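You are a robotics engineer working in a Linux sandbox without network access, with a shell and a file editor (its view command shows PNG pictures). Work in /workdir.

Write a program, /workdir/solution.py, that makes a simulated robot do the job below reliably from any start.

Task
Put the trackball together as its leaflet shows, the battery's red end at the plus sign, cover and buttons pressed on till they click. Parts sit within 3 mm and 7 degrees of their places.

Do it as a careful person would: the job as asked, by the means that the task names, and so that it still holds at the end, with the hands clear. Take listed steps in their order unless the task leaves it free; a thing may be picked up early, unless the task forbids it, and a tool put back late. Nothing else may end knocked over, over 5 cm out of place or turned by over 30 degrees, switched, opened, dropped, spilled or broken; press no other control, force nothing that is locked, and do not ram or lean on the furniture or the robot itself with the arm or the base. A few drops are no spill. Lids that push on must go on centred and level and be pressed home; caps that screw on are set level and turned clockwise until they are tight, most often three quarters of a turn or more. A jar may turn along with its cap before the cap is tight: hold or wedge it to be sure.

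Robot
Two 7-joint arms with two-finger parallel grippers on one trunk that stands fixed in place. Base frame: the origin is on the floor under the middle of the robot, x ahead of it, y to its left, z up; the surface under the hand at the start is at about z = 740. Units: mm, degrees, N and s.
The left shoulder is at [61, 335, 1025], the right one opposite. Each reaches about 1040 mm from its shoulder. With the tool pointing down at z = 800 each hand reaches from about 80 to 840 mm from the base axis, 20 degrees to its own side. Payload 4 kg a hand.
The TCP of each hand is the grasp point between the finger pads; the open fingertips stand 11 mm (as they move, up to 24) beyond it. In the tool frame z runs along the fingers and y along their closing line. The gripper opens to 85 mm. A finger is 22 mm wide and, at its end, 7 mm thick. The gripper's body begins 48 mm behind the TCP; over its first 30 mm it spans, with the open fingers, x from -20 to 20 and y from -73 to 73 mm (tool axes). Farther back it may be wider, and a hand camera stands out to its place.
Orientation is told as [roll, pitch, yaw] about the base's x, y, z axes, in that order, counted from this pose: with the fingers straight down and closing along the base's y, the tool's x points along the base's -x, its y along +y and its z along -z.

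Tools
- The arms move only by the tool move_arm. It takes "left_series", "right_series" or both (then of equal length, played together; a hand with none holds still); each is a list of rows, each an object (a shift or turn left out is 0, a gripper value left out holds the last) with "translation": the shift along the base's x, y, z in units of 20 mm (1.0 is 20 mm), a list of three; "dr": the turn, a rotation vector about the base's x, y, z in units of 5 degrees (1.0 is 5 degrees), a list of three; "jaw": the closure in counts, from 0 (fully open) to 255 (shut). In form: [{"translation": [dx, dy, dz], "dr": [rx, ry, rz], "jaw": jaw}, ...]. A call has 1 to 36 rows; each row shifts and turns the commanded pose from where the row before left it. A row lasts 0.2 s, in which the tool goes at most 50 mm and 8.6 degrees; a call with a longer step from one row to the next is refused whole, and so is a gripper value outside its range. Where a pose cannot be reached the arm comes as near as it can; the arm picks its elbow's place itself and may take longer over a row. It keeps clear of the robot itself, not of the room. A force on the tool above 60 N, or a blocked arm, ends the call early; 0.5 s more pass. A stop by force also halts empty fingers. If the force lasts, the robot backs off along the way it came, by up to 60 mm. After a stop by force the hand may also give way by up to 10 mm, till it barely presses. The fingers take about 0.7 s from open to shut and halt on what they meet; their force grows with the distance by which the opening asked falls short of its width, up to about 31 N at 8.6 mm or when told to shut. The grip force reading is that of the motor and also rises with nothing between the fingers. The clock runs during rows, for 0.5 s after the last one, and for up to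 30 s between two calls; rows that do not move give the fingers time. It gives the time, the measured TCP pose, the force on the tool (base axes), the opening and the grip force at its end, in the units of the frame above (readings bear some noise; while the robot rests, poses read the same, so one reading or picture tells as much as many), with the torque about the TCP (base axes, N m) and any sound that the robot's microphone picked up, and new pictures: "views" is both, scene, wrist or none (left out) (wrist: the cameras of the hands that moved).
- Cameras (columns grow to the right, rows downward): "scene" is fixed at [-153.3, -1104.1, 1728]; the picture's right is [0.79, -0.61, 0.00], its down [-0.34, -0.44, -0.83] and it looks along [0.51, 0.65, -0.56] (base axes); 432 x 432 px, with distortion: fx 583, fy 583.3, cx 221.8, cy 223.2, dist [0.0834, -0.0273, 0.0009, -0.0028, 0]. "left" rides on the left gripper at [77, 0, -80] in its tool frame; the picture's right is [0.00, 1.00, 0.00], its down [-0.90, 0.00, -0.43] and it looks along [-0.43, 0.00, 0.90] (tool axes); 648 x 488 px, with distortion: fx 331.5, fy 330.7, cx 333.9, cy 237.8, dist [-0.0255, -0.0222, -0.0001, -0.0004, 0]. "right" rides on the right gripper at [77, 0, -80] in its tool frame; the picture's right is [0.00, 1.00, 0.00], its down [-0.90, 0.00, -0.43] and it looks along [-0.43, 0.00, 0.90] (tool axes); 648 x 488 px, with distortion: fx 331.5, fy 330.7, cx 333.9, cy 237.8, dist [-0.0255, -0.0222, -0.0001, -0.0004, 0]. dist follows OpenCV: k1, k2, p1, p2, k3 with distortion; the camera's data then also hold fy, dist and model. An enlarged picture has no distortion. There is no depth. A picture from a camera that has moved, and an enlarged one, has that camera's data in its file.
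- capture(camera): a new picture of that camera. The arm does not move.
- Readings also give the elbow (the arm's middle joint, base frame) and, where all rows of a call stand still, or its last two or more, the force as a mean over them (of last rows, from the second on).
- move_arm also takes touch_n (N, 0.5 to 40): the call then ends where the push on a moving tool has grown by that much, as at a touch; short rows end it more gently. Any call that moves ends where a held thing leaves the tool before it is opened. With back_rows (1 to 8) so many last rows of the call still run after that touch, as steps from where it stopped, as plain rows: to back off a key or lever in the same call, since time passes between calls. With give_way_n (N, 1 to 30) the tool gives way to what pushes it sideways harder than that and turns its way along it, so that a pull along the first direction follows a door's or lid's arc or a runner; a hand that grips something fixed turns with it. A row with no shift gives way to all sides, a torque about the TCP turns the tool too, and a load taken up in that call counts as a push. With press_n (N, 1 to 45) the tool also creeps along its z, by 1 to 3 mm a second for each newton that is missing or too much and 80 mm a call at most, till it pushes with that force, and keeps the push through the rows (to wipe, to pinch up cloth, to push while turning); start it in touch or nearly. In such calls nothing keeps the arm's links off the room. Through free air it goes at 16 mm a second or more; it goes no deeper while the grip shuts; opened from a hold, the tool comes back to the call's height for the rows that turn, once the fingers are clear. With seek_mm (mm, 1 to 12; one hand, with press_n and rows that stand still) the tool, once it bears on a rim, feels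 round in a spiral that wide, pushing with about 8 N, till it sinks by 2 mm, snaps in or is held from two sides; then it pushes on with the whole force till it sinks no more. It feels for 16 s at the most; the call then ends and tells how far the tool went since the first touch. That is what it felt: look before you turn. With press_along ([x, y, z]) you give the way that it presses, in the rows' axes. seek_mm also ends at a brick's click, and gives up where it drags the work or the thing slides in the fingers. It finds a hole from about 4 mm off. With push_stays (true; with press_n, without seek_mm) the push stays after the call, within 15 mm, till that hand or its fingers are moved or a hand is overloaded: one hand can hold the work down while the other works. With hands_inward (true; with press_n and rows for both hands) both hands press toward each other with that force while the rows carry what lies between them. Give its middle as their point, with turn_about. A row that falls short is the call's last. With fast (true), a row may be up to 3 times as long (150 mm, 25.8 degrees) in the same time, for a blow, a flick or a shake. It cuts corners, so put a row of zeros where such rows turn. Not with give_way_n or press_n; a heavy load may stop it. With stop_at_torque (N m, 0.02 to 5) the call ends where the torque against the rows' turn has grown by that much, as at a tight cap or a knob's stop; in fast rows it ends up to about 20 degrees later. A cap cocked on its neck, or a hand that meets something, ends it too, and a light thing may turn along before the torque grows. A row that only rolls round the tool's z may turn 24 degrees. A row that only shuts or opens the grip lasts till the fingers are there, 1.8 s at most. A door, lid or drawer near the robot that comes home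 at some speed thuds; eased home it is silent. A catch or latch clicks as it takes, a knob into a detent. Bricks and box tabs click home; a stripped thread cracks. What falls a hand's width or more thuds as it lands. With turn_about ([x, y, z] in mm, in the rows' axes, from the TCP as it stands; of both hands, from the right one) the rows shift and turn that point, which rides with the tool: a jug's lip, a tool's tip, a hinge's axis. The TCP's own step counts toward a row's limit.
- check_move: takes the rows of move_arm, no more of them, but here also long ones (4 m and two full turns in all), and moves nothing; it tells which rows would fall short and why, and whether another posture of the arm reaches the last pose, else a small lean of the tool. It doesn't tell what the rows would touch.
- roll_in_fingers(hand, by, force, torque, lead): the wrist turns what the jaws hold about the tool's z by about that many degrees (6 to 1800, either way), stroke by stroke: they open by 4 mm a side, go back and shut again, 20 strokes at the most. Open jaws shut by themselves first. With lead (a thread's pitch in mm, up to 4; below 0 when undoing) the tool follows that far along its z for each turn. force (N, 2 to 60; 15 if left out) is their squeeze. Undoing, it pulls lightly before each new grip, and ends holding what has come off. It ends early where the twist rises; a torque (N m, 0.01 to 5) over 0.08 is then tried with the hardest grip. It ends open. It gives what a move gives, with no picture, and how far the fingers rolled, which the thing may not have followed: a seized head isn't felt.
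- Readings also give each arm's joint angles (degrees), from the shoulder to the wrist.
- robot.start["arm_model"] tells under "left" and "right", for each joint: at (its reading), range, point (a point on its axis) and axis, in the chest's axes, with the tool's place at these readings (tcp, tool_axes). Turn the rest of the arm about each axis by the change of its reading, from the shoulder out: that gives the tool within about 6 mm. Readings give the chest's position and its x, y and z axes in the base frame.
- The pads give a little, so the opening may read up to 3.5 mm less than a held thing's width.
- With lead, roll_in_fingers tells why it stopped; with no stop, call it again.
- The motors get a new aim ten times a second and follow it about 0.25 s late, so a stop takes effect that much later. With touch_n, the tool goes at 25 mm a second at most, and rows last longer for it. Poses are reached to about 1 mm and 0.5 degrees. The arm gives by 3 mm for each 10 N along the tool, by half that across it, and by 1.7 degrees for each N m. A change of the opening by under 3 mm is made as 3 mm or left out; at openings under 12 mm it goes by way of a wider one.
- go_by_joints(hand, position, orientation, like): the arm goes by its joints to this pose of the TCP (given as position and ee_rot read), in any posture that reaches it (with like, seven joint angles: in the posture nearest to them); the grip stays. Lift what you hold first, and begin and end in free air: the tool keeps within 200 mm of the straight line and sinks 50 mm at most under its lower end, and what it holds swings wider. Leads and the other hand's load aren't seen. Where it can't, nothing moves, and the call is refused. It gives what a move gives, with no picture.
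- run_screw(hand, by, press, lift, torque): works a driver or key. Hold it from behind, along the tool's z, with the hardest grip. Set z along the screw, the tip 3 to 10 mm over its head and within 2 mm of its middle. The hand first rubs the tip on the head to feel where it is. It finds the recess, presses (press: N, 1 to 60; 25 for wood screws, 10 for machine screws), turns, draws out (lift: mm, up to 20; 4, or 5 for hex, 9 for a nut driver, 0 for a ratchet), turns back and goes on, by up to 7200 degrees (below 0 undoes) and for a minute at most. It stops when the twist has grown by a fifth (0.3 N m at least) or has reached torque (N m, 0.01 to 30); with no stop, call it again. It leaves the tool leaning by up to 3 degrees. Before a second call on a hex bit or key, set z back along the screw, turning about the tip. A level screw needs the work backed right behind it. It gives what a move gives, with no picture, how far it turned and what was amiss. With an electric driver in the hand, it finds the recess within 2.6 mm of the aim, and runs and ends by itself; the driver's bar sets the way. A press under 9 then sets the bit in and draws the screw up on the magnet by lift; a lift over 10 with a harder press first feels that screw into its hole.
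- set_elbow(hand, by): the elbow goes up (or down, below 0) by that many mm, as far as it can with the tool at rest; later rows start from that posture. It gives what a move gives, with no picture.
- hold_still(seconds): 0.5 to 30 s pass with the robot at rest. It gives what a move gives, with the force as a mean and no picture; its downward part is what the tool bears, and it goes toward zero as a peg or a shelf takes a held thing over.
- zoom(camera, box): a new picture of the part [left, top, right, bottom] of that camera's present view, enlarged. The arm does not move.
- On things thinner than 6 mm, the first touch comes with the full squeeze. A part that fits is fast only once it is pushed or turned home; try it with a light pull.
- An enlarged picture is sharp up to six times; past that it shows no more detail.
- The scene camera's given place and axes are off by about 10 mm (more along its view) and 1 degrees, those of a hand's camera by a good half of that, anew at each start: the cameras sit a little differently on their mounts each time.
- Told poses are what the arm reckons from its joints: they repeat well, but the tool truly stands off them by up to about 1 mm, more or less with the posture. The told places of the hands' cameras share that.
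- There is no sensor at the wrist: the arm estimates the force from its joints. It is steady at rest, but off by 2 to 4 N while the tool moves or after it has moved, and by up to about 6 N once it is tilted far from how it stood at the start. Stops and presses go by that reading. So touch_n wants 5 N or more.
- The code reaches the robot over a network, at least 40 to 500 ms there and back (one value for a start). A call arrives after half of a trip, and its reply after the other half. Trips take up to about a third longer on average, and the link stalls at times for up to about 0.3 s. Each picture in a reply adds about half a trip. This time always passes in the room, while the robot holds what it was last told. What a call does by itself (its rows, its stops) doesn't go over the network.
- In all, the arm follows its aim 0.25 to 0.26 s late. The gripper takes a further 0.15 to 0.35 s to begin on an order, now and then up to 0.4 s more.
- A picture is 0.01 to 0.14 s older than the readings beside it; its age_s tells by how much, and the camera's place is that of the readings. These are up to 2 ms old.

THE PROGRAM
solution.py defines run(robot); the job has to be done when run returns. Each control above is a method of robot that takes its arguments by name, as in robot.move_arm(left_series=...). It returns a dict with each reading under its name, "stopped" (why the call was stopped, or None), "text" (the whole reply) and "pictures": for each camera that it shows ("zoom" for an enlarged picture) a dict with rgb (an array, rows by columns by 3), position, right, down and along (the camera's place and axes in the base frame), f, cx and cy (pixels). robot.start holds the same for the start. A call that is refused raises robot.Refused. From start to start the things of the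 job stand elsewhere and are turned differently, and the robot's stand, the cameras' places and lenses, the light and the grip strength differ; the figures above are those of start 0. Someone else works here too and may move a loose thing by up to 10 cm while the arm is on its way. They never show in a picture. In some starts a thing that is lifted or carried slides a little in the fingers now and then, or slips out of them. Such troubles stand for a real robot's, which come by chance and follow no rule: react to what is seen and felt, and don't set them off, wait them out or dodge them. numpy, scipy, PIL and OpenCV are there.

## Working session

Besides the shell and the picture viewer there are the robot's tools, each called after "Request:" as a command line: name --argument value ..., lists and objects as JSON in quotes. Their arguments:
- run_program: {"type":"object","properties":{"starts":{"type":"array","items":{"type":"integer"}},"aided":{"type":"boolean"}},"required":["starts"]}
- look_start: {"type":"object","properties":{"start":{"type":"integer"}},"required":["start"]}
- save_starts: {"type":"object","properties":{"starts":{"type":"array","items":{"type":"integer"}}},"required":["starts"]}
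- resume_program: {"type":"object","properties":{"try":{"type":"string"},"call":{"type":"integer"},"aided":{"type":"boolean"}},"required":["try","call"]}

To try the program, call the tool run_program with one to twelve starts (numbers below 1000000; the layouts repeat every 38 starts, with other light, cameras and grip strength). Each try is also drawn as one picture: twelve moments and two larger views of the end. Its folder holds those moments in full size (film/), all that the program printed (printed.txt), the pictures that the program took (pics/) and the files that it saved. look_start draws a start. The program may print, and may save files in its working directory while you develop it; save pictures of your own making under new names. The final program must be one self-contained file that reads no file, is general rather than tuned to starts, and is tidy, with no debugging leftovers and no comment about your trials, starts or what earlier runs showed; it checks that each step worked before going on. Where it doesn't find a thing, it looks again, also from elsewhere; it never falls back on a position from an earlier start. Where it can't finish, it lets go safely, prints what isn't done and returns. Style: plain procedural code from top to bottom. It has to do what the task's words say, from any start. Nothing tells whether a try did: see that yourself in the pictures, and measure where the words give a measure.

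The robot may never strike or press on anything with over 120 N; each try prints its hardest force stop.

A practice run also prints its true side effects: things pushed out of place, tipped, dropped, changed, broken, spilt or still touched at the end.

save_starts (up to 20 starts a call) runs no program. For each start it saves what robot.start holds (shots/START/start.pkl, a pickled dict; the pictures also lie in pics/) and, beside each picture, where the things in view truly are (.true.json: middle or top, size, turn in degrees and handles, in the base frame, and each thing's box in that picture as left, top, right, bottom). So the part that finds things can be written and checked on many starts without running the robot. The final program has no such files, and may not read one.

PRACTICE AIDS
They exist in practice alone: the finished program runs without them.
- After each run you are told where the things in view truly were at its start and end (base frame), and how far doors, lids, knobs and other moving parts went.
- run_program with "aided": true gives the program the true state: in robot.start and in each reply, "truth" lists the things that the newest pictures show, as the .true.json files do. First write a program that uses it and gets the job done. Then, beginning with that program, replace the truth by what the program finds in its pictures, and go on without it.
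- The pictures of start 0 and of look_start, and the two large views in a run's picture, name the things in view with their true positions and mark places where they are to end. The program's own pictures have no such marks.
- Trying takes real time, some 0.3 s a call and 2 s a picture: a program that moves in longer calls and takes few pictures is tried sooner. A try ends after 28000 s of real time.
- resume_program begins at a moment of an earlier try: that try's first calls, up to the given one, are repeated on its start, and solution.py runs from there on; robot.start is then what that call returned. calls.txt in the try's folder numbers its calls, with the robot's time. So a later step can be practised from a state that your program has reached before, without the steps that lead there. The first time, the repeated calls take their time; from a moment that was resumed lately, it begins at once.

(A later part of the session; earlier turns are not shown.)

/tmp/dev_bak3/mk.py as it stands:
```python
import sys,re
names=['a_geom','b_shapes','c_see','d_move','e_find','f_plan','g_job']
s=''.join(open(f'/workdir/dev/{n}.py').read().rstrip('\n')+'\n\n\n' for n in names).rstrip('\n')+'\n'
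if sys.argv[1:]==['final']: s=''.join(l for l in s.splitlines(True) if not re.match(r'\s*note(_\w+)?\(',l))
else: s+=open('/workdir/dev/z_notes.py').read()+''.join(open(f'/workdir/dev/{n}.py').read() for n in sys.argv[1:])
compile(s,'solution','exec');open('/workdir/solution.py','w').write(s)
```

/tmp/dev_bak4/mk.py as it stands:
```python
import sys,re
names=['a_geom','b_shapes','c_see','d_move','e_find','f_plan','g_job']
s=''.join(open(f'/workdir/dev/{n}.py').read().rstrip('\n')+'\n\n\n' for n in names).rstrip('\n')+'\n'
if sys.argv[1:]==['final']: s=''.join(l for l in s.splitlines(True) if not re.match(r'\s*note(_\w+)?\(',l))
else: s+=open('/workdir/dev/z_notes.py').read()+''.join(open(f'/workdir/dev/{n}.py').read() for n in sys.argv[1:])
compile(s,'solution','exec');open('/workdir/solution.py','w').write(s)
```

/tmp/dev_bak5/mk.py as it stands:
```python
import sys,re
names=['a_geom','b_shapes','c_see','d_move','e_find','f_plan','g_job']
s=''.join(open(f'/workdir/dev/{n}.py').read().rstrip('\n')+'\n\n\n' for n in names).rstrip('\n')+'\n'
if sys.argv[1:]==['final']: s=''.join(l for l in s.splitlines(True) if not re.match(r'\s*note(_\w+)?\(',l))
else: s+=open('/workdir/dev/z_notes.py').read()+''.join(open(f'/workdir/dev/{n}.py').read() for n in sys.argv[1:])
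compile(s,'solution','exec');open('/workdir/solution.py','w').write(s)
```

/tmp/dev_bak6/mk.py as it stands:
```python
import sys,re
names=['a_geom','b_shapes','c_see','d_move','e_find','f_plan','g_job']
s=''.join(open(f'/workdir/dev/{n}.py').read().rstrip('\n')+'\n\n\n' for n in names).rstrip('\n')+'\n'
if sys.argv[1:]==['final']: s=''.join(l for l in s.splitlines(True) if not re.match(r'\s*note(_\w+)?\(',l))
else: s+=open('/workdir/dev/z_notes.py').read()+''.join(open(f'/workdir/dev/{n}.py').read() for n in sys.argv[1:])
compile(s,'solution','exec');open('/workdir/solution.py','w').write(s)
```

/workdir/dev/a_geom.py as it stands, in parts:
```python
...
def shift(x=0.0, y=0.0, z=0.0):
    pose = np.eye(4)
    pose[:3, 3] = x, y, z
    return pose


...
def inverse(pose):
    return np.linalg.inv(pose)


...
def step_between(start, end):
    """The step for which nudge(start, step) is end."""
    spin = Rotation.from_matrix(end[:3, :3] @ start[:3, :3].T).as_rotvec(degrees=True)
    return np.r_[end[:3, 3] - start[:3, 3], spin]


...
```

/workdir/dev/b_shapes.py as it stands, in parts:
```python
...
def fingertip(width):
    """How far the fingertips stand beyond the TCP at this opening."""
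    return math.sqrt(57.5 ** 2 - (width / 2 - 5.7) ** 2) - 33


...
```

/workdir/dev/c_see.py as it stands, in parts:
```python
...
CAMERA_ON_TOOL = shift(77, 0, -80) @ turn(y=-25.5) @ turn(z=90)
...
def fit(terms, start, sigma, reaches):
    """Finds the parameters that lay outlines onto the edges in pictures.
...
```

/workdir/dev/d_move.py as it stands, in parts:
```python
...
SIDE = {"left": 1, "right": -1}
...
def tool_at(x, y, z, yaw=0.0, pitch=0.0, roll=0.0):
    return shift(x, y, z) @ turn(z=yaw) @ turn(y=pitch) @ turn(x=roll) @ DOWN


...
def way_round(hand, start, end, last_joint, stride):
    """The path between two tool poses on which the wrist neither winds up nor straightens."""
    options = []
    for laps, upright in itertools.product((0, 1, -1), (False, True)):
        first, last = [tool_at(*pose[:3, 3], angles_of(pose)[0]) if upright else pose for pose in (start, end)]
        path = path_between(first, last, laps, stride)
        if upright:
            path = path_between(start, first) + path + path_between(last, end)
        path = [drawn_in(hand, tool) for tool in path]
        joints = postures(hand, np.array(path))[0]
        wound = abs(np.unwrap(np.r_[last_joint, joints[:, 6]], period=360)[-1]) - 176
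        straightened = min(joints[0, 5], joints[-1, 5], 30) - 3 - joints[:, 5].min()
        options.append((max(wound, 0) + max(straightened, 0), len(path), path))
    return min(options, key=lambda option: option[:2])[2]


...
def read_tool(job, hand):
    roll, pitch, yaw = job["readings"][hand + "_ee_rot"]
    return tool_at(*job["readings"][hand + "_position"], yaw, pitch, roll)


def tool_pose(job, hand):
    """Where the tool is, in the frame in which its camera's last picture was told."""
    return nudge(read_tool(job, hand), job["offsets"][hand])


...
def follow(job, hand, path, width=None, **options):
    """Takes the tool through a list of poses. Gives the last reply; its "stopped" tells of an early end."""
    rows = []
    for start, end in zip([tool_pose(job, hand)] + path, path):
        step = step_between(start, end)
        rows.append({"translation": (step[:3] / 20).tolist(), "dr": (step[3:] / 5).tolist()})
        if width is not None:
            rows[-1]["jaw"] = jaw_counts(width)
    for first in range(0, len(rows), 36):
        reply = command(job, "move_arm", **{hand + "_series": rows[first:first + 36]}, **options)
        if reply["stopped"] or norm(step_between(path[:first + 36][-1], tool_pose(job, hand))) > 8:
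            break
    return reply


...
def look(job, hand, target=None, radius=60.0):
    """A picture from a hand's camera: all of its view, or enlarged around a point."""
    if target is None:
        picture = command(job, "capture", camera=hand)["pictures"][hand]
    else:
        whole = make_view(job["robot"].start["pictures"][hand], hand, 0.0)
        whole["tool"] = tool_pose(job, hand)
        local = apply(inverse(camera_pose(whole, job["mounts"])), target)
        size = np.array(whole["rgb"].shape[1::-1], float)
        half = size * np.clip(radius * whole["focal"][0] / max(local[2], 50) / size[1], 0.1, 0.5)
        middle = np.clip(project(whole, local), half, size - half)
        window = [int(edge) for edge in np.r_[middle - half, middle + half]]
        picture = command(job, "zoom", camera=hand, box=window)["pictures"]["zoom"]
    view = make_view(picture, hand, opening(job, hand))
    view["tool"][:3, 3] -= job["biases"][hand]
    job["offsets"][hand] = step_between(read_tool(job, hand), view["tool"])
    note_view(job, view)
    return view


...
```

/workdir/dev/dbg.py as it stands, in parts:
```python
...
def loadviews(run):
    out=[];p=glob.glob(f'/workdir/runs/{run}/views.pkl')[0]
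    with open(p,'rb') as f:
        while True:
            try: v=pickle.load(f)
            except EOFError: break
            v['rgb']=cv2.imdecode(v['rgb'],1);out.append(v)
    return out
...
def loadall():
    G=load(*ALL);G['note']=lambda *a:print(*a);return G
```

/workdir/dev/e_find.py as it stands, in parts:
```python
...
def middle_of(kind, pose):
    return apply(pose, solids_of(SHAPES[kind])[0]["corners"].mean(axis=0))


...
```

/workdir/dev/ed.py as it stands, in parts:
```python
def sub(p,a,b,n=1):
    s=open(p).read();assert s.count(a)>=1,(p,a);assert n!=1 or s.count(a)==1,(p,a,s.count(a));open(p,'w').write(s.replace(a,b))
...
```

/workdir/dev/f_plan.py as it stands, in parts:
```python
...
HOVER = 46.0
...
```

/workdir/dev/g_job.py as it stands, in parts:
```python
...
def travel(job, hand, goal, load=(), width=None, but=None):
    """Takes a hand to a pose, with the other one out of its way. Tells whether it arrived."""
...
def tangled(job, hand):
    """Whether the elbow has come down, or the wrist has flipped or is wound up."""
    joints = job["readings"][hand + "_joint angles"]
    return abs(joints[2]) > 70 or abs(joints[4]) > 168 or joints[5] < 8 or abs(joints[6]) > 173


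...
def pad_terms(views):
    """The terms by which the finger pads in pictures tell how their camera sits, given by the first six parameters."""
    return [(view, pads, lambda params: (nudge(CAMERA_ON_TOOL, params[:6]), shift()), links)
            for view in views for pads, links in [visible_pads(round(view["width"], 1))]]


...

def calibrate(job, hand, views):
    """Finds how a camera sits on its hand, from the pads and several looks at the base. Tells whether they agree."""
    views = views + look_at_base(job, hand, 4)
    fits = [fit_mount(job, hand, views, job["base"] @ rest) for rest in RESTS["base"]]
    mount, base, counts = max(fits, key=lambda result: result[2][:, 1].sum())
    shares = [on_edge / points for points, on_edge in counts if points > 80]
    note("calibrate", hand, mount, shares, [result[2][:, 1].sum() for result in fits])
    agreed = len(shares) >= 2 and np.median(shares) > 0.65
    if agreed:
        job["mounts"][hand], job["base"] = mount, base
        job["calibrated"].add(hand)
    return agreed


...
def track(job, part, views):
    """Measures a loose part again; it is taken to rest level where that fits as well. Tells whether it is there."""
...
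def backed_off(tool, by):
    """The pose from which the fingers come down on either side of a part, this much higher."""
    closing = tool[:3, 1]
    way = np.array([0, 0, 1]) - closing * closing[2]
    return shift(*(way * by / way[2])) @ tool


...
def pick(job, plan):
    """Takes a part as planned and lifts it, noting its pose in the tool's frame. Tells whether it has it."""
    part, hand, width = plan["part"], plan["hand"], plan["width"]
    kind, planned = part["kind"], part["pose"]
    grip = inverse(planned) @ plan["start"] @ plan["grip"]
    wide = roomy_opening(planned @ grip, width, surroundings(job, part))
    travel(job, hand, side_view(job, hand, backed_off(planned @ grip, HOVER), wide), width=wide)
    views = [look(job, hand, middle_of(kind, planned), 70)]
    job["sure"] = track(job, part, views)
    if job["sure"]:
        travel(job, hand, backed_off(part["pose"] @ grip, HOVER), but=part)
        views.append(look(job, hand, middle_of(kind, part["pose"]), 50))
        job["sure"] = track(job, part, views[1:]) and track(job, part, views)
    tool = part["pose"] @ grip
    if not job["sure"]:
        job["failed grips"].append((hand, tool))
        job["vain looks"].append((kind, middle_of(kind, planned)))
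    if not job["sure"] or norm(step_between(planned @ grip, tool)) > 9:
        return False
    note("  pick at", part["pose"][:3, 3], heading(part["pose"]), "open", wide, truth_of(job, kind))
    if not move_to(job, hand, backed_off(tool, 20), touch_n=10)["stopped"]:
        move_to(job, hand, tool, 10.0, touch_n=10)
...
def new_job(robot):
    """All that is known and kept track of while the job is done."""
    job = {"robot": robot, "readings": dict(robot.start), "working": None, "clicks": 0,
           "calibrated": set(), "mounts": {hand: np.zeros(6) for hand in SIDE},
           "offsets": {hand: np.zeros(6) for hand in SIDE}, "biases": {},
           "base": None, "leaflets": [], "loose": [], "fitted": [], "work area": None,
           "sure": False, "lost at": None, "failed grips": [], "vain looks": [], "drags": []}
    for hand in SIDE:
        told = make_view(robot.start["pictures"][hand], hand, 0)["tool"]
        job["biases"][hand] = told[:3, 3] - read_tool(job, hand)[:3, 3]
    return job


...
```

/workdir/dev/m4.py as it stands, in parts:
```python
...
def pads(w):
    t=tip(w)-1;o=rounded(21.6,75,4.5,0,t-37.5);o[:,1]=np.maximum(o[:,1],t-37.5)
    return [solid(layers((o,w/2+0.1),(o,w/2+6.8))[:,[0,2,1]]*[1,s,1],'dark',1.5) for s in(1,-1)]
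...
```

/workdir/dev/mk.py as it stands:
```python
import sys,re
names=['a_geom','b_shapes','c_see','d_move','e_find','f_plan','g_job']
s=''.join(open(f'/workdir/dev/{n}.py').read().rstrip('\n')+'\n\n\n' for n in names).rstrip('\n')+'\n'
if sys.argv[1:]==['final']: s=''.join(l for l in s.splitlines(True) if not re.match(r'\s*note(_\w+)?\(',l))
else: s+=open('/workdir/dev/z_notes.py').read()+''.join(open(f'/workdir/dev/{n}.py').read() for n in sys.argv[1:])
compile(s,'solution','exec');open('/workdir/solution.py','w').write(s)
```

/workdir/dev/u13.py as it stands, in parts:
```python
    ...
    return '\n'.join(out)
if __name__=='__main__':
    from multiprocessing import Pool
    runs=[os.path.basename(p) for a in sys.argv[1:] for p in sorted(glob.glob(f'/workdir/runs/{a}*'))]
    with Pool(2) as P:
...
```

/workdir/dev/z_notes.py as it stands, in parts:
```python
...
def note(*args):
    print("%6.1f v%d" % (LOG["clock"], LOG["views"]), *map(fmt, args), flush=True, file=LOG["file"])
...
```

```bash
cd /workdir/dev && cat > u14.py <<'E'
from dbg import *
import re,sys
G=loadall();G['note']=lambda *a:None;globals().update({k:v for k,v in G.items() if k[0]!='_'})
def test(run):
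    V=loadviews(run);out=[]
    for hand in SIDE:
        own=[v for v in V[:14] if v['hand']==hand]
        m=V[-1]['mounts'][hand]
        near=[v for v in V[14:] if v['hand']==hand and v['width']<70 and v['focal'][0]<400][:6]
        s=run+' '+hand[0]
        _,c=fit(pad_terms(own),m,[0.01]*6,[1]); s+=' %.2f'%(c[:,1].sum()/c[:,0].sum())
        for sg in ([3,1,0.01],[2,2,2]):
            p,c=fit(pad_terms(own),m,sg+[0.01]*3,[6,4,2,1,1])
            s+=' | %s %.2f'%((m-p)[:3].round(1),c[:,1].sum()/c[:,0].sum())
        if abs(m-p).max()>0.7: out.append(re.sub(r' +',' ',s))
    return '\n'.join(out)
if __name__=='__main__':
    from multiprocessing import Pool
    runs=[os.path.basename(p) for a in sys.argv[1:] for p in sorted(glob.glob(f'/workdir/runs/{a}*'))]
    with Pool(2) as P:
        for o in P.imap(test,runs):
            if o: print(o,flush=True)
E
time python3 u14.py 043 044 034 035; grep -n "grip \|down \[" ../runs/044_start205/notes.txt | cut -c1-150 | head -40
```

```text
043_start197 r 0.41 | [-0. 0. -0.] 0.40 | [ 0.9 -0.6 -1.4] 0.66
043_start198 l 0.70 | [ 0.1 0.1 -0. ] 0.70 | [ 0.5 -0.1 -0.7] 0.69
043_start198 r 0.64 | [ 0.2 -0.2 -0. ] 0.62 | [ 0.5 -0.1 -0.9] 0.66
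043_start200 l 0.66 | [ 0. 0.2 -0. ] 0.67 | [ 0.4 0.1 -0.7] 0.65
044_start203 r 0.40 | [ 0.2 1.1 -0. ] 0.41 | [ 1.2 0.5 -1.6] 0.66
044_start205 l 0.24 | [ 0. 0. -0.] 0.25 | [ 0.1 0.1 -2.3] 0.60
044_start206 l 0.38 | [-0.1 1.3 -0. ] 0.43 | [ 1. 0.6 -1.5] 0.68
044_start206 r 0.61 | [ 0.3 -0.2 -0. ] 0.62 | [ 0.6 -0.1 -0.8] 0.61
044_start208 l 0.44 | [-0.2 0. -0. ] 0.43 | [ 0.6 0.4 -1.1] 0.66
044_start209 r 0.47 | [-0.2 0.1 -0. ] 0.43 | [ 0.4 -0.3 -1.2] 0.67
044_start210 l 0.65 | [-0. 0.4 -0. ] 0.55 | [ 0.6 -0. -1. ] 0.65
044_start213 l 0.40 | [-2.7 -0. -0. ] 0.48 | [-2.2 -0.3 -0.9] 0.69
034_start168 l 0.66 | [ 0.1 0.1 -0. ] 0.67 | [ 0.4 -0. -0.7] 0.65
034_start170 l 0.41 | [ 0.8 0.4 -0. ] 0.44 | [ 0.9 0.4 -1.3] 0.68
034_start172 l 0.63 | [ 0.1 0.3 -0. ] 0.61 | [ 0.5 0.1 -0.9] 0.63
034_start176 l 0.36 | [ 0.3 -1.1 -0. ] 0.40 | [ 1.1 -0.5 -1.5] 0.65
035_start181 r 0.57 | [-0.2 -0.6 -0. ] 0.40 | [ 0.4 -0.1 -1.3] 0.65
035_start187 l 0.46 | [-0.1 0.7 -0. ] 0.43 | [ 0.7 0.3 -1.2] 0.66
035_start189 l 0.64 | [ 0.1 0.3 -0. ] 0.66 | [ 0.4 0.2 -0.7] 0.64
34:  82.2 v16   down [-0.4  -0.52  0.08 -0.03  0.04 -0.05]
36:  83.9 v17   grip [-0.76  0.42 -0.11 -0.03 -0.16  0.57] 0.98 
68: 157.8 v28   down [-0.2   0.03  0.12 -0.36  0.08  0.11]
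70: 159.9 v29   grip [ 0.42  0.05  0.6  -0.16 -0.01  0.13] 0.72 
71: 161.7 v29   set down [552. 216. 748.]
81: 193.7 v32   down [-0.64  0.22 -0.56  0.04 -0.14  0.15]
83: 195.3 v33   grip [-0.14  0.25 -0.11 -0.02 -0.19  0.19] 1.00 
100: 221.7 v41   down [ 0.03 -0.15 -0.18  0.08 -0.37  0.06]
102: 223.3 v42   grip [-0.16  0.35 -0.09 -0.   -0.06  0.25] 1.00 
120: 250.5 v50   down [ 0.29  0.06  0.15 -0.01  0.13  0.  ]
122: 252.4 v51   grip [-0.07  0.22 -0.23  0.   -0.26  0.01] 0.74 
140: 280.1 v59   down [ 0.64  0.44  0.59 -0.02  0.39  0.31]
142: 281.7 v60   grip [-0.82  0.3  -0.15  0.02 -0.25  0.25] 0.90 
169: 337.0 v70   down [ 0.04 -0.63  0.95  0.11 -0.08  0.04]
171: 338.4 v71   grip [-0.33 -0.03 -0.04  0.01 -0.18  0.11] 0.97 
195: 387.1 v81   down [-0.65 -0.37  0.44 -0.02 -0.1   0.2 ]
197: 388.7 v82   grip [-0.59  0.26 -0.06  0.01 -0.16  0.14] 1.00 
222: 444.7 v92   down [-0.14 -0.87 -0.3   0.29 -0.   -0.  ]
real	0m22.550s
user	0m40.176s
sys	0m2.945s
```

```bash
cd /workdir/dev && cp -r /workdir/dev /tmp/dev_bak7 && cat > /tmp/e.py <<'E'
from ed import *
sub('d_move.py','''        straightened = min(joints[0, 5], joints[-1, 5], 30) - 3 - joints[:, 5].min()
        options.append((max(wound, 0) + max(straightened, 0), len(path), path))''',
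'''        straightened = min(joints[0, 5], joints[-1, 5], 30) - 3 - joints[:, 5].min()
        folded = joints[:, 5].max() - 3 - max(joints[0, 5], joints[-1, 5], 105)
        options.append((max(wound, 0) + max(straightened, 0) + max(folded, 0), len(path), path))''')
sub('d_move.py','on which the wrist neither winds up nor straightens.','on which the wrist does not wind up, straighten or fold.')
sub('d_move.py','''    return tool_at(*job["readings"][hand + "_position"], yaw, pitch, roll)
''','''    return tool_at(*job["readings"][hand + "_position"], yaw, pitch, roll) @ job["standoffs"][hand]
''')
sub('d_move.py','''    rows = []
    for start, end in zip([tool_pose(job, hand)] + path, path):
        step = step_between(start, end)
''','''    rows, to_told = [], inverse(job["standoffs"][hand])
    for start, end in zip([tool_pose(job, hand)] + path, path):
        step = step_between(start @ to_told, end @ to_told)
''')
sub('d_move.py','''    view["tool"][:3, 3] -= job["biases"][hand]
''','''    view["tool"] = shift(*-job["biases"][hand]) @ view["tool"] @ job["standoffs"][hand]
''')
sub('g_job.py','''    """Whether the elbow has come down, or the wrist has flipped or is wound up."""
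    joints = job["readings"][hand + "_joint angles"]
    return abs(joints[2]) > 70 or abs(joints[4]) > 168 or joints[5] < 8 or abs(joints[6]) > 173''',
'''    """Whether the elbow has come down, or the wrist has flipped, folded or is wound up."""
    joints = job["readings"][hand + "_joint angles"]
    return abs(joints[2]) > 70 or abs(joints[4]) > 168 or not 8 < joints[5] < 115 or abs(joints[6]) > 173''')
sub('g_job.py','''def calibrate(job, hand, views):''','''def standoff_of(views, mount):
    """How far sideways the fingers stand off the told pose of the tool, by where the camera sees their pads."""
    gap = (mount - fit(pad_terms(views), mount, [2, 2, 2, 0.01, 0.01, 0.01], [6, 4, 2, 1, 1])[0])[:3]
    sight = CAMERA_ON_TOOL[:3, 3] - [0, 0, fingertip(85) + 10]
    return gap - sight * gap[2] / sight[2]


def calibrate(job, hand, views):''')
sub('g_job.py','''        job["mounts"][hand], job["base"] = mount, base
        job["calibrated"].add(hand)
''','''        standoff = standoff_of(views, mount)
        note("  standoff", standoff)
        job["mounts"][hand], job["standoffs"][hand] = mount - np.r_[standoff, 0, 0, 0], shift(*standoff)
        for view in views:
            view["tool"] = view["tool"] @ shift(*standoff)
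        job["base"] = base
        job["calibrated"].add(hand)
''')
sub('g_job.py','''           "offsets": {hand: np.zeros(6) for hand in SIDE}, "biases": {},
''','''           "offsets": {hand: np.zeros(6) for hand in SIDE}, "standoffs": {hand: shift() for hand in SIDE}, "biases": {},
''')
sub('g_job.py','''    job["sure"] = track(job, part, views)
    if job["sure"]:
        travel(job, hand, backed_off(part["pose"] @ grip, HOVER), but=part)
        views.append(look(job, hand, middle_of(kind, part["pose"]), 50))
        job["sure"] = track(job, part, views[1:]) and track(job, part, views)
''','''    job["sure"] = track(job, part, views) and travel(job, hand, backed_off(part["pose"] @ grip, HOVER), but=part)
    if job["sure"]:
        views.append(look(job, hand, middle_of(kind, part["pose"]), 50))
        job["sure"] = track(job, part, views[1:]) and track(job, part, views)
''')
E
PYTHONPATH=. python3 /tmp/e.py && python3 mk.py && awk 'length>120 && $0 !~ /^ *note/ {print FILENAME": "FNR}' a_geom.py b_shapes.py c_see.py d_move.py e_find.py f_plan.py g_job.py; grep -n "MISS" ../runs/04[34]*/notes.txt | cut -c1-200
```

```text
../runs/044_start205/notes.txt:38:  87.9 v17   MISS left [-16.28 -59.44  -0.17  -0.13  -0.22  47.37] [ 29.9  51.6  23.3  74.7 -21.2  57.9  32.5]
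../runs/044_start212/notes.txt:43: 115.3 v16   MISS left [80.67 36.8  -0.16  0.15  0.41 98.53] [ 37.3  51.9  28.2  76.2 -26.4  58.2   5.4]
../runs/044_start212/notes.txt:130: 290.8 v50   MISS left [  53.85 -110.79    0.49    0.13    0.08   40.17] [ 16.9  48.8  16.4  79.3 -15.3  53.9 -45.1]
../runs/044_start212/notes.txt:245: 556.5 v97   MISS left [120.09 120.44 -11.13 -10.81  43.3  143.64] [22.3 46.4 -8.6 81.1  8.2 53.3 27.3]
../runs/044_start212/notes.txt:270: 688.2 v110   MISS left [  1.75  15.22  -1.02   1.     0.22 -86.96] [ 19.1  75.2  -8.2  26.   -6.8 117.4 -21.7]
../runs/044_start212/notes.txt:271: 689.2 v110   MISS left [  2.75  14.02  -0.12   0.99   0.19 -84.96] [ 18.4  75.8 -14.5  25.3  -0.6 117.9 -21.9]
../runs/044_start212/notes.txt:272: 690.2 v110   MISS left [  3.75  13.72   0.88   1.43   0.33 -82.98] [ 18.9  75.6 -14.3  25.9   0.3 117.6 -20.1]
../runs/044_start212/notes.txt:274: 691.8 v111   MISS left [  2.51 -46.53 -30.79   2.2    0.85 -81.96] [ 20.3  74.9  -9.3  26.3  -3.  117.4 -17.5]
../runs/044_start212/notes.txt:275: 692.7 v111   MISS left [  3.51 -46.63 -30.89   2.2    0.81 -80.06] [ 20.9  75.2  -9.2  25.7  -2.1 117.9 -15.9]
../runs/044_start212/notes.txt:276: 693.7 v111   MISS left [  4.41 -45.83 -30.79   2.68   1.04 -78.52] [ 21.4  74.6  -9.1  26.8  -1.4 117.2 -14.7]
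../runs/044_start212/notes.txt:282: 698.7 v112   MISS left [ 20.1  -34.74   5.67  -5.21 -37.36  16.76] [ 24.2  72.1  -3.7  27.3  -2.9 117.6  -8.4]
```

Request:
run_program --starts '[213,205,212,203]'

```text
start 213: the program ran to its end; ended at 416 s after 232 calls; force stops 0; side effects: none; picture: runs/045_start213/film.png
truly, at the start (base frame, mm): trackball base middle [566.0, -14.0, 754.0], turned -1.0 degrees; sensor board middle [435.0, -155.0, 745.0], turned -74.0 degrees; blue battery middle [551.0, 158.0, 747.0], turned 57.0 degrees; bearing cup middle [469.0, 182.0, 748.0], turned 10.0 degrees; trackball ball middle [636.0, -136.0, 762.0], turned -45.0 degrees; palm cover middle [494.0, -163.0, 752.0], turned -96.0 degrees; click button middle [561.0, -163.0, 758.0], turned -90.0 degrees; click button middle [561.0, -207.0, 758.0], turned -90.0 degrees; green damper box middle [496.0, -385.0, 758.0], turned -93.0 degrees; wax tin middle [501.0, 255.0, 758.0], turned -90.0 degrees; red spring box middle [401.0, -385.0, 758.0], turned -85.0 degrees; oil bottle middle [501.0, 328.0, 778.0], turned -90.0 degrees; button holder middle [561.0, -185.0, 747.0], turned -90.0 degrees; yellow switch box middle [306.0, -385.0, 758.0], turned -98.0 degrees; polish bottle middle [501.0, 395.0, 793.0], turned -90.0 degrees; orange stabiliser box middle [486.0, -495.0, 758.0], turned -87.0 degrees
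truly, at the end (base frame, mm): trackball base middle [566.0, -14.0, 754.0], turned 0.0 degrees; sensor board middle [565.0, 12.0, 755.0], turned -1.0 degrees; bearing cup middle [565.0, 12.0, 769.0], turned 159.0 degrees; trackball ball middle [565.0, 12.0, 782.0], turned 60.0 degrees; palm cover middle [565.0, -57.0, 763.0], turned 0.0 degrees; click button middle [613.0, 8.0, 763.0], turned 179.0 degrees; click button middle [519.0, 8.0, 763.0], turned 180.0 degrees; purple cable box middle [391.0, -495.0, 758.0], turned -96.0 degrees; polish bottle middle [501.0, 395.0, 793.0], turned -90.0 degrees; red spring box middle [401.0, -385.0, 758.0], turned -85.0 degrees; teal keycap box middle [296.0, -495.0, 758.0], turned -86.0 degrees; orange stabiliser box middle [486.0, -495.0, 758.0], turned -87.0 degrees; yellow switch box middle [306.0, -385.0, 758.0], turned -98.0 degrees; green damper box middle [496.0, -385.0, 758.0], turned -93.0 degrees; oil bottle middle [501.0, 328.0, 778.0], turned -90.0 degrees; brown carton left wall middle [376.0, -675.0, 748.0], turned to 2.0 degrees (shut 90.0, open 0.0)
truly, parts that move: brown carton left wall turns from 90 (shut) to 0 (open) degrees: 2 at the start, 2 to 2 on the way, 2 at the end
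The trackball is assembled.

start 205: the program ran to its end; ended at 441 s after 272 calls; force stops 0; side effects: none; picture: runs/045_start205/film.png
truly, at the start (base frame, mm): trackball base middle [593.0, 115.0, 754.0], turned -169.0 degrees; sensor board middle [637.0, 233.0, 745.0], turned -103.0 degrees; blue battery middle [705.0, 276.0, 747.0], turned 28.0 degrees; bearing cup middle [571.0, 284.0, 748.0], turned 116.0 degrees; trackball ball middle [734.0, -162.0, 762.0], turned 38.0 degrees; palm cover middle [578.0, -3.0, 752.0], turned 180.0 degrees; click button middle [728.0, -31.0, 751.0], turned 78.0 degrees; click button middle [633.0, -116.0, 758.0], turned -98.0 degrees; yellow switch box middle [406.0, -285.0, 758.0], turned -98.0 degrees; wax tin middle [601.0, 355.0, 758.0], turned -90.0 degrees; red spring box middle [501.0, -285.0, 758.0], turned -85.0 degrees; oil bottle middle [601.0, 428.0, 778.0], turned -90.0 degrees; polish bottle middle [601.0, 495.0, 793.0], turned -90.0 degrees; green damper box middle [596.0, -285.0, 758.0], turned -93.0 degrees; teal keycap box middle [396.0, -395.0, 758.0], turned -86.0 degrees; purple cable box middle [491.0, -395.0, 758.0], turned -96.0 degrees
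truly, at the end (base frame, mm): trackball base middle [593.0, 115.0, 754.0], turned -169.0 degrees; sensor board middle [598.0, 90.0, 755.0], turned -169.0 degrees; bearing cup middle [599.0, 90.0, 769.0], turned 97.0 degrees; trackball ball middle [599.0, 90.0, 782.0], turned 65.0 degrees; palm cover middle [585.0, 157.0, 763.0], turned 11.0 degrees; click button middle [552.0, 84.0, 763.0], turned 11.0 degrees; click button middle [644.0, 103.0, 763.0], turned 11.0 degrees; teal keycap box middle [396.0, -395.0, 758.0], turned -86.0 degrees; brown carton left bottom flap middle [391.0, -575.0, 748.0], turned to 0.0 degrees (shut 90.0, open 0.0); purple cable box middle [491.0, -395.0, 758.0], turned -96.0 degrees; brown carton left wall middle [476.0, -575.0, 748.0], turned to 2.0 degrees (shut 90.0, open 0.0); brown carton front bottom flap middle [387.0, -610.0, 742.0], turned to 0.0 degrees (shut 90.0, open 0.0); yellow switch box middle [406.0, -285.0, 758.0], turned -98.0 degrees; polish bottle middle [601.0, 495.0, 793.0], turned -90.0 degrees; brown carton middle [476.0, -610.0, 742.0], turned -90.0 degrees; oil bottle middle [601.0, 428.0, 778.0], turned -90.0 degrees
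truly, parts that move: brown carton left bottom flap turns from 90 (shut) to 0 (open) degrees: 0 at the start, 0 to 0 on the way, 0 at the end; brown carton left wall turns from 90 (shut) to 0 (open) degrees: 2 at the start, 2 to 2 on the way, 2 at the end; brown carton front bottom flap turns from 90 (shut) to 0 (open) degrees: 0 at the start, 0 to 0 on the way, 0 at the end
The trackball is assembled.

start 212: the program ran to its end; ended at 484 s after 252 calls; force stops 0; side effects: none; picture: runs/045_start212/film.png
truly, at the start (base frame, mm): trackball base middle [647.0, 140.0, 754.0], turned -91.0 degrees; sensor board middle [521.0, 72.0, 745.0], turned -97.0 degrees; blue battery middle [689.0, 308.0, 747.0], turned -16.0 degrees; bearing cup middle [595.0, 302.0, 748.0], turned -170.0 degrees; trackball ball middle [692.0, 9.0, 762.0], turned -87.0 degrees; palm cover middle [524.0, -27.0, 752.0], turned 56.0 degrees; click button middle [601.0, 36.0, 750.0], turned 97.0 degrees; click button middle [606.0, -53.0, 758.0], turned -87.0 degrees; wax tin middle [551.0, 405.0, 758.0], turned -90.0 degrees; oil bottle middle [551.0, 478.0, 778.0], turned -90.0 degrees; polish bottle middle [551.0, 545.0, 793.0], turned -90.0 degrees; card cradle middle [691.0, 250.0, 744.0], turned -90.0 degrees; red spring box middle [451.0, -235.0, 758.0], turned -85.0 degrees; yellow switch box middle [356.0, -235.0, 758.0], turned -98.0 degrees; green damper box middle [546.0, -235.0, 758.0], turned -93.0 degrees; button holder middle [605.0, -31.0, 747.0], turned -87.0 degrees
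truly, at the end (base frame, mm): trackball base middle [647.0, 140.0, 754.0], turned -91.0 degrees; sensor board middle [674.0, 139.0, 755.0], turned 89.0 degrees; bearing cup middle [673.0, 140.0, 769.0], turned -111.0 degrees; trackball ball middle [673.0, 140.0, 782.0], turned 107.0 degrees; palm cover middle [604.0, 141.0, 763.0], turned -91.0 degrees; click button middle [670.0, 187.0, 763.0], turned 88.0 degrees; click button middle [668.0, 93.0, 763.0], turned 89.0 degrees; brown carton left bottom flap middle [341.0, -525.0, 748.0], turned to 0.0 degrees (shut 90.0, open 0.0); brown carton left wall middle [426.0, -525.0, 748.0], turned to 2.0 degrees (shut 90.0, open 0.0); teal keycap box middle [346.0, -345.0, 758.0], turned -86.0 degrees; polish bottle middle [551.0, 545.0, 793.0], turned -90.0 degrees; purple cable box middle [441.0, -345.0, 758.0], turned -96.0 degrees; brown carton front bottom flap middle [337.0, -560.0, 742.0], turned to 0.0 degrees (shut 90.0, open 0.0); brown carton middle [426.0, -560.0, 742.0], turned -90.0 degrees; oil bottle middle [551.0, 478.0, 778.0], turned -90.0 degrees; brown carton left top flap middle [511.0, -525.0, 748.0], turned to 0.0 degrees (shut 90.0, open 0.0)
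truly, parts that move: brown carton left bottom flap turns from 90 (shut) to 0 (open) degrees: 0 at the start, 0 to 0 on the way, 0 at the end; brown carton left wall turns from 90 (shut) to 0 (open) degrees: 2 at the start, 2 to 2 on the way, 2 at the end; brown carton front bottom flap turns from 90 (shut) to 0 (open) degrees: 0 at the start, 0 to 0 on the way, 0 at the end; brown carton left top flap turns from 90 (shut) to 0 (open) degrees: 0 at the start, 0 to 0 on the way, 0 at the end; brown carton front top flap turns from 90 (shut) to 0 (open) degrees: 0 at the start, 0 to 0 on the way, 0 at the end
The trackball is assembled.

start 203: the program ran to its end; ended at 370 s after 234 calls; force stops 0; side effects: none; picture: runs/045_start203/film.png
truly, at the start (base frame, mm): trackball base middle [703.0, 41.0, 754.0], turned 2.0 degrees; sensor board middle [599.0, 266.0, 745.0], turned 42.0 degrees; blue battery middle [683.0, 178.0, 747.0], turned 168.0 degrees; bearing cup middle [576.0, 139.0, 748.0], turned -86.0 degrees; trackball ball middle [728.0, -108.0, 766.0], turned -96.0 degrees; palm cover middle [577.0, -147.0, 752.0], turned -139.0 degrees; click button middle [580.0, -3.0, 751.0], turned 168.0 degrees; click button middle [643.0, -73.0, 757.0], turned 76.0 degrees; wax tin middle [601.0, 355.0, 758.0], turned -90.0 degrees; oil bottle middle [601.0, 428.0, 778.0], turned -90.0 degrees; red spring box middle [501.0, -285.0, 758.0], turned -85.0 degrees; yellow switch box middle [406.0, -285.0, 758.0], turned -98.0 degrees; green damper box middle [596.0, -285.0, 758.0], turned -93.0 degrees; polish bottle middle [601.0, 495.0, 793.0], turned -90.0 degrees; purple cable box middle [491.0, -395.0, 758.0], turned -96.0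 degrees; orange stabiliser box middle [586.0, -395.0, 758.0], turned -87.0 degrees
truly, at the end (base frame, mm): trackball base middle [704.0, 41.0, 754.0], turned 2.0 degrees; sensor board middle [703.0, 67.0, 755.0], turned -178.0 degrees; bearing cup middle [703.0, 67.0, 769.0], turned 156.0 degrees; trackball ball middle [703.0, 67.0, 782.0], turned -95.0 degrees; palm cover middle [706.0, -2.0, 763.0], turned 2.0 degrees; click button middle [656.0, 61.0, 763.0], turned -177.0 degrees; click button middle [750.0, 65.0, 763.0], turned -178.0 degrees; teal keycap box middle [396.0, -395.0, 758.0], turned -86.0 degrees; brown carton left bottom flap middle [391.0, -575.0, 748.0], turned to 0.0 degrees (shut 90.0, open 0.0); purple cable box middle [491.0, -395.0, 758.0], turned -96.0 degrees; brown carton left wall middle [476.0, -575.0, 748.0], turned to 2.0 degrees (shut 90.0, open 0.0); brown carton front bottom flap middle [387.0, -610.0, 742.0], turned to 0.0 degrees (shut 90.0, open 0.0); yellow switch box middle [406.0, -285.0, 758.0], turned -98.0 degrees; brown carton middle [476.0, -610.0, 742.0], turned -90.0 degrees; orange stabiliser box middle [586.0, -395.0, 758.0], turned -87.0 degrees; brown carton left top flap middle [561.0, -575.0, 748.0], turned to 0.0 degrees (shut 90.0, open 0.0)
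truly, parts that move: brown carton left bottom flap turns from 90 (shut) to 0 (open) degrees: 0 at the start, 0 to 0 on the way, 0 at the end; brown carton left wall turns from 90 (shut) to 0 (open) degrees: 2 at the start, 2 to 2 on the way, 2 at the end; brown carton front bottom flap turns from 90 (shut) to 0 (open) degrees: 0 at the start, 0 to 0 on the way, 0 at the end; brown carton left top flap turns from 90 (shut) to 0 (open) degrees: 0 at the start, 0 to 0 on the way, 0 at the end
The trackball is assembled.
```

```bash
cd /workdir/dev && grep -h "standoff\|MISS\|SETBACK" ../runs/045*/notes.txt | cut -c1-160; for r in 213 205 212 203; do echo $r; grep -c lowered ../runs/045_start$r/notes.txt; done; grep "lowered\|PLAN" ../runs/045_start213/notes.txt | cut -c1-170
```

```text
  50.7 v9   standoff [0.02 0.65 0.  ]
  72.6 v13   standoff [-0.05 -0.03  0.  ]
  38.0 v10   standoff [ 0.04 -0.    0.  ]
  58.7 v14   standoff [-1.5   0.12  0.  ]
  84.7 v16 SETBACK ['sensor']
  53.3 v9   standoff [-0.    0.03  0.  ]
  75.8 v13   standoff [-0.13  0.03  0.  ]
 364.7 v66 SETBACK ['button']
  43.5 v10   standoff [-0.13 -0.01  0.  ]
  65.3 v14   standoff [-1.98  0.03  0.  ]
213
8
205
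11
212
11
203
9
  65.3 v14 PLAN sensor right 24 [107.78  34.    -0.  ] [178.9  34.    0. ] [-9.36  0.   27.13] 12.91 False
 118.3 v21   lowered (0, 0) [-0.02 -0.31 11.97] fall 5.00 [ 0.8  1.8 -1.6]
 120.5 v21   lowered (0, 0.5) [0.27 0.6  4.97] fall 5.00 [-0.2  0.9 -0.3]
 129.1 v23 PLAN battery left 14 [56.47  0.   -0.  ] [-0.82  0.   -0.  ] [ 0.    0.   20.49] 1.00 False
 160.6 v30   lowered (0, 0) [-0.45 -0.12  0.99] fall 0.00 [-0.2  1.   1.8]
 168.6 v32 PLAN cup left 52 [-148.35   -0.     -0.  ] [-0.71 -0.   -0.  ] [ 0.   0.  24.8] 0.00 False
 197.6 v39   lowered (0, 0) [0.42 0.26 1.06] fall 0.00 [-0.9  0.7  0.2]
 205.4 v41 PLAN cover left 38 [84.33 -5.    0.  ] [179.3  -5.    0. ] [-15.2    0.    35.08] 1.54 False
 229.5 v48   lowered (0, 0) [-0.74 -0.05  1.41] fall 0.00 [-1.4  0.6  1.5]
 256.3 v52 PLAN button right 20 [-179.97    0.     -0.  ] [89.28 -0.    0.  ] [ 0.    0.   39.34] 4.76 False
 294.1 v59   lowered (0, 0) [-0.38  0.09  5.55] fall 5.50 [ 2.  -2.   0.3]
 319.8 v63 PLAN button right 20 [179.51  -0.     0.  ] [89.35 -0.    0.  ] [ 0.    0.   39.34] 4.97 False
 347.3 v70   lowered (0, 0) [0.22 0.56 4.61] fall 5.00 [ 3.  -0.1 -1. ]
 373.0 v74 PLAN ball right 44 [105.  -0.  -0.] [-150.5   -0.     0. ] [-0.    0.   16.14] 0.80 False
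 401.1 v78   lowered (0, 0) [0.21 0.27 1.86] fall 1.00 [ 0.4 -0.3  0.7]
```

```bash
cd /workdir/dev && sed -n 14,48p ../runs/045_start205/notes.txt | cut -c1-190; echo; awk '$1>300 && $1<400' ../runs/045_start212/notes.txt | cut -c1-190 | head -60
```

```text
  58.7 v14   candidate [552.63  -3.32 740.72] [-0.    0.03  1.  ] 0.41 259 0.33
  58.7 v14   candidate [726.71 -29.48 741.01] [ 0.04 -0.04  1.  ] 0.79 332 0.81
  58.7 v14   candidate [ 631.43 -115.54  747.2 ] [0.04 0.04 1.  ] 0.93 400 0.80
  58.7 v14   candidate [821.55 514.78 740.12] [-0.07 -0.05  1.  ] 0.71 71 0.59
  58.7 v14   candidate [706.91 516.   739.52] [0.   0.05 1.  ] 0.84 78 0.56
  58.7 v14   candidate [755.78 515.33 740.06] [0.03 0.05 1.  ] 0.70 69 0.51
  58.7 v14   candidate [728.15 515.48 740.18] [0.01 0.05 1.  ] 0.72 70 0.50
  58.7 v14   candidate [ 584.78 -371.32  746.03] [0.22 0.97 0.11] 0.41 122 0.49
  58.7 v14   candidate [603.13 359.22 764.29] [0. 0. 1.] 0.46 49 0.76
  58.7 v14   candidate [ 733.61 -161.27  764.14] [ 0.01 -0.01  1.  ] 0.76 110 0.74
  58.7 v14 base [592.68 115.06 740.  ] -169.05 leaflet [[786.  50.]]
  58.7 v14    sensor [636.49 232.93 740.  ] 76.93 up [-0.  0.  1.]
  58.7 v14    battery [704.85 275.25 747.1 ] 29.25 up [-0. -0.  1.]
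  58.7 v14    cup [570.79 283.88 740.  ] 0.27 up [-0.  0.  1.]
  58.7 v14    cover [577.14  -2.84 740.  ] -0.23 up [-0. -0.  1.]
  58.7 v14    button [ 632.12 -115.02  747.  ] 171.09 up [0. 0. 1.]
  58.7 v14    button [727.18 -30.24 740.  ] 168.50 up [ 0. -0.  1.]
  58.7 v14    ball [ 733.61 -161.27  765.85] 0.00 up [0. 0. 1.]
  58.7 v14 PLAN sensor left 24 [76.93  0.    0.  ] [-169.05   -0.      0.  ] [ 0.    0.   25.45] 1.33 False
  74.9 v15   track sensor 1 [-0.36  0.16  0.63 -0.18  0.31  0.17] 0.95 [ 0.    0.09 -0.63  0.18 -0.31 -0.01] 0.95
  76.7 v16   track sensor 1 [ 0.31 -0.05  0.26  0.09  0.33 -0.05] 0.92 [ 0.05  0.13 -0.26 -0.09 -0.33 -0.04] 0.93
  76.7 v16   track sensor 2 [-0.23 -0.15  0.37  0.04  0.6   0.23] 0.94 [ 0.05  0.14 -0.37 -0.04 -0.6  -0.03] 0.96
  76.7 v16   pick at [636.33 233.25 740.  ] 77.20 open 38 
  80.1 v16   down [ 0.38 -0.13  0.63  0.1  -0.2   0.14]
  82.1 v16   closed 0.00
  84.7 v16 SETBACK ['sensor']
 114.7 v25   candidate [592.56 115.01 740.  ] [ 0. -0.  1.] 0.89 1107 0.90
 114.7 v25   base [-0.01  0.01  0.11  0.04  0.13 -0.  ] 0.90 1122 other [-0.01  0.01] 0.90 0.90
 114.7 v25   candidate [694.12 220.22 739.58] [-0.01  0.03  1.  ] 0.89 820 0.66
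 114.7 v25   candidate [704.68 275.5  746.66] [-0.05  0.01  1.  ] 0.78 543 0.74
 114.7 v25   candidate [704.7  275.49 746.67] [-0.05  0.04  1.  ] 0.78 541 0.47
 114.7 v25   candidate [704.48 275.35 746.75] [-0.05  0.    1.  ] 0.78 541 0.45
 114.7 v25   candidate [570.66 284.07 741.07] [-0.01  0.    1.  ] 0.67 369 0.58
 114.7 v25   candidate [570.64 284.06 741.05] [ 0.01 -0.    1.  ] 0.67 367 0.45
 114.7 v25   candidate [577.01  -3.42 740.53] [-0.01 -0.03  1.  ] 0.91 590 0.85

 301.6 v60     press [ 0.3 -1.5  2.9] [ 0.08  0.06 -0.42]
 302.8 v60     press [-0.8 -1.3  7.4] [ 0.28 -0.14 -0.62]
 303.9 v60     [move_arm] ['heard: snap']
 303.9 v60     press [-1.3 -1.1 10.6] [ 0.28  0.16 -1.62]
 310.0 v62   base [-0.35 -0.46 -0.28 -0.04  0.02  0.18] 0.94 277 other [-0.36 -0.49] 0.94 0.94
 310.0 v62   still cup 0.87 (0.8804461513490176, 0.29840766662047913)
 310.0 v62 PLAN button left 52 [97.58 -0.    0.  ] [180.  -0.  -0.] [16.  -0.  15.8] 17.40 True
 343.8 v63   track button 1 [-0.38 -0.01  0.35 -1.65  1.03 -0.62] 0.93 [ 0.01 -0.08 -0.35  1.65 -1.04 -0.05] 0.96
 345.9 v64   track button 1 [ 0.12 -0.5   0.59 -1.02 -0.03  0.49] 0.88 [-0.03  0.19 -0.59  1.02  0.03 -0.07] 0.88
 345.9 v64   track button 2 [-0.04  0.37 -0.39 -1.44 -0.95 -0.45] 0.88 [-0.   -0.23  0.39  1.44  0.95  0.28] 0.84
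 345.9 v64   pick at [602.53  24.88 749.75] -172.85 open 66 
 350.7 v64   down [-0.33 -0.53  1.36 -0.16 -0.03  0.15]
 352.9 v64   closed 52.00
 352.9 v65   grip [ 0.38  0.14 -0.03  0.01  0.03 -0.11] 0.89 
 354.9 v65   set down [544.  40. 753.]
 358.0 v66     held first [ 0.11 -0.02 -0.17 -0.    0.03  0.03] 0.91
 358.0 v66   held [ 0.11 -0.02 -0.17 -0.    0.03  0.03] 0.91 
 361.6 v66     [move_arm] ["stopped in row 5 (left hand): the force on the tool changed by as much as was asked; the commanded pose now lies on the row's line, as far along as the tool got"]
 364.7 v66 SETBACK ['button']
 364.7 v66 PLAN button right 52 [-179.42   56.02    0.4 ] [ 88.57 -34.    -0.  ] [ 5.95 -0.   31.06] 14.86 False
 379.4 v67   track button 1 [-0.7   0.89  1.18 -0.36  4.24 -0.36] 0.98 [ 0.76  0.11 -0.88  0.55 -4.22 -0.48] 0.79
 381.6 v68   track button 1 [ 0.13 -0.01  0.07 -0.04  1.65  0.88] 0.98 [ 0.02 -0.01 -0.07  0.05 -1.65 -0.  ] 0.97
 381.6 v68   track button 2 [ 0.02  0.08 -0.27  0.03  2.27  0.03] 0.98 [-0.02 -0.01  0.27 -0.03 -2.27 -0.14] 0.91
 381.6 v68   pick at [544.05  41.17 749.75] 90.18 open 66 
 385.4 v68   down [ 0.3  -0.08  0.54  0.08 -0.21  0.17]
 387.5 v68   closed 52.00
 387.5 v69   grip [ 0.26 -0.04  0.36  0.03 -0.18 -0.02] 0.88 
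 395.6 v70     held first [ 0.81  0.   -0.77  0.03  0.02 -0.07] 0.89
 395.6 v70   held [ 0.73 -0.   -0.58  0.04  0.28 -0.08] 0.93 
 395.6 v71   base [-0.3   0.29  0.04  0.01  0.01 -0.04] 0.77 27 other [-0.36  0.86] 0.83 0.77
 398.0 v72     held first [-0.02 -0.   -0.11  0.   -0.03 -0.  ] 0.89
 398.0 v72   held [-0.02 -0.   -0.11  0.   -0.03 -0.  ] 0.89 
 398.0 v73   base [ 0.08  0.66 -0.01 -0.02 -0.   -0.21] 1.00 52 other [0.06 0.75] 1.00 1.00
 399.9 v73     above [-0.08 -0.95  9.47] [0.08 0.29 0.43]
```

```bash
cd /workdir/dev && python3 mk.py final && wc -l ../solution.py && grep -n "note\|open(\|pickle\|truth\|LOG" ../solution.py; awk 'length>120' ../solution.py; python3 - <<'E'
import ast,builtins,re
src=open('/workdir/solution.py').read();t=ast.parse(src)
defined=set(dir(builtins))
for n in ast.walk(t):
    if isinstance(n,(ast.FunctionDef,)): defined.add(n.name)
    if isinstance(n,ast.arg): defined.add(n.arg)
    if isinstance(n,ast.Name) and isinstance(n.ctx,ast.Store): defined.add(n.id)
    if isinstance(n,(ast.Import,ast.ImportFrom)):
        for a in n.names: defined.add(a.asname or a.name)
used={n.id for n in ast.walk(t) if isinstance(n,ast.Name) and isinstance(n.ctx,ast.Load)}
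print('undefined',used-defined)
print('unused',{d for d in defined-used-set(dir(builtins))})
for f in ast.walk(t):
    if isinstance(f,ast.FunctionDef):
        st={n.id for n in ast.walk(f) if isinstance(n,ast.Name) and isinstance(n.ctx,ast.Store)}|{a.arg for a in f.args.args}
        ld={n.id for n in ast.walk(f) if isinstance(n,ast.Name) and isinstance(n.ctx,ast.Load)}
        if st-ld-{'_'}: print(f.name,st-ld)
E
```

```text
1814 ../solution.py
1324:    """Looks over the table with both hands and notes where things are. Tells whether it found the base."""
undefined set()
unused {'_', 'run'}
```

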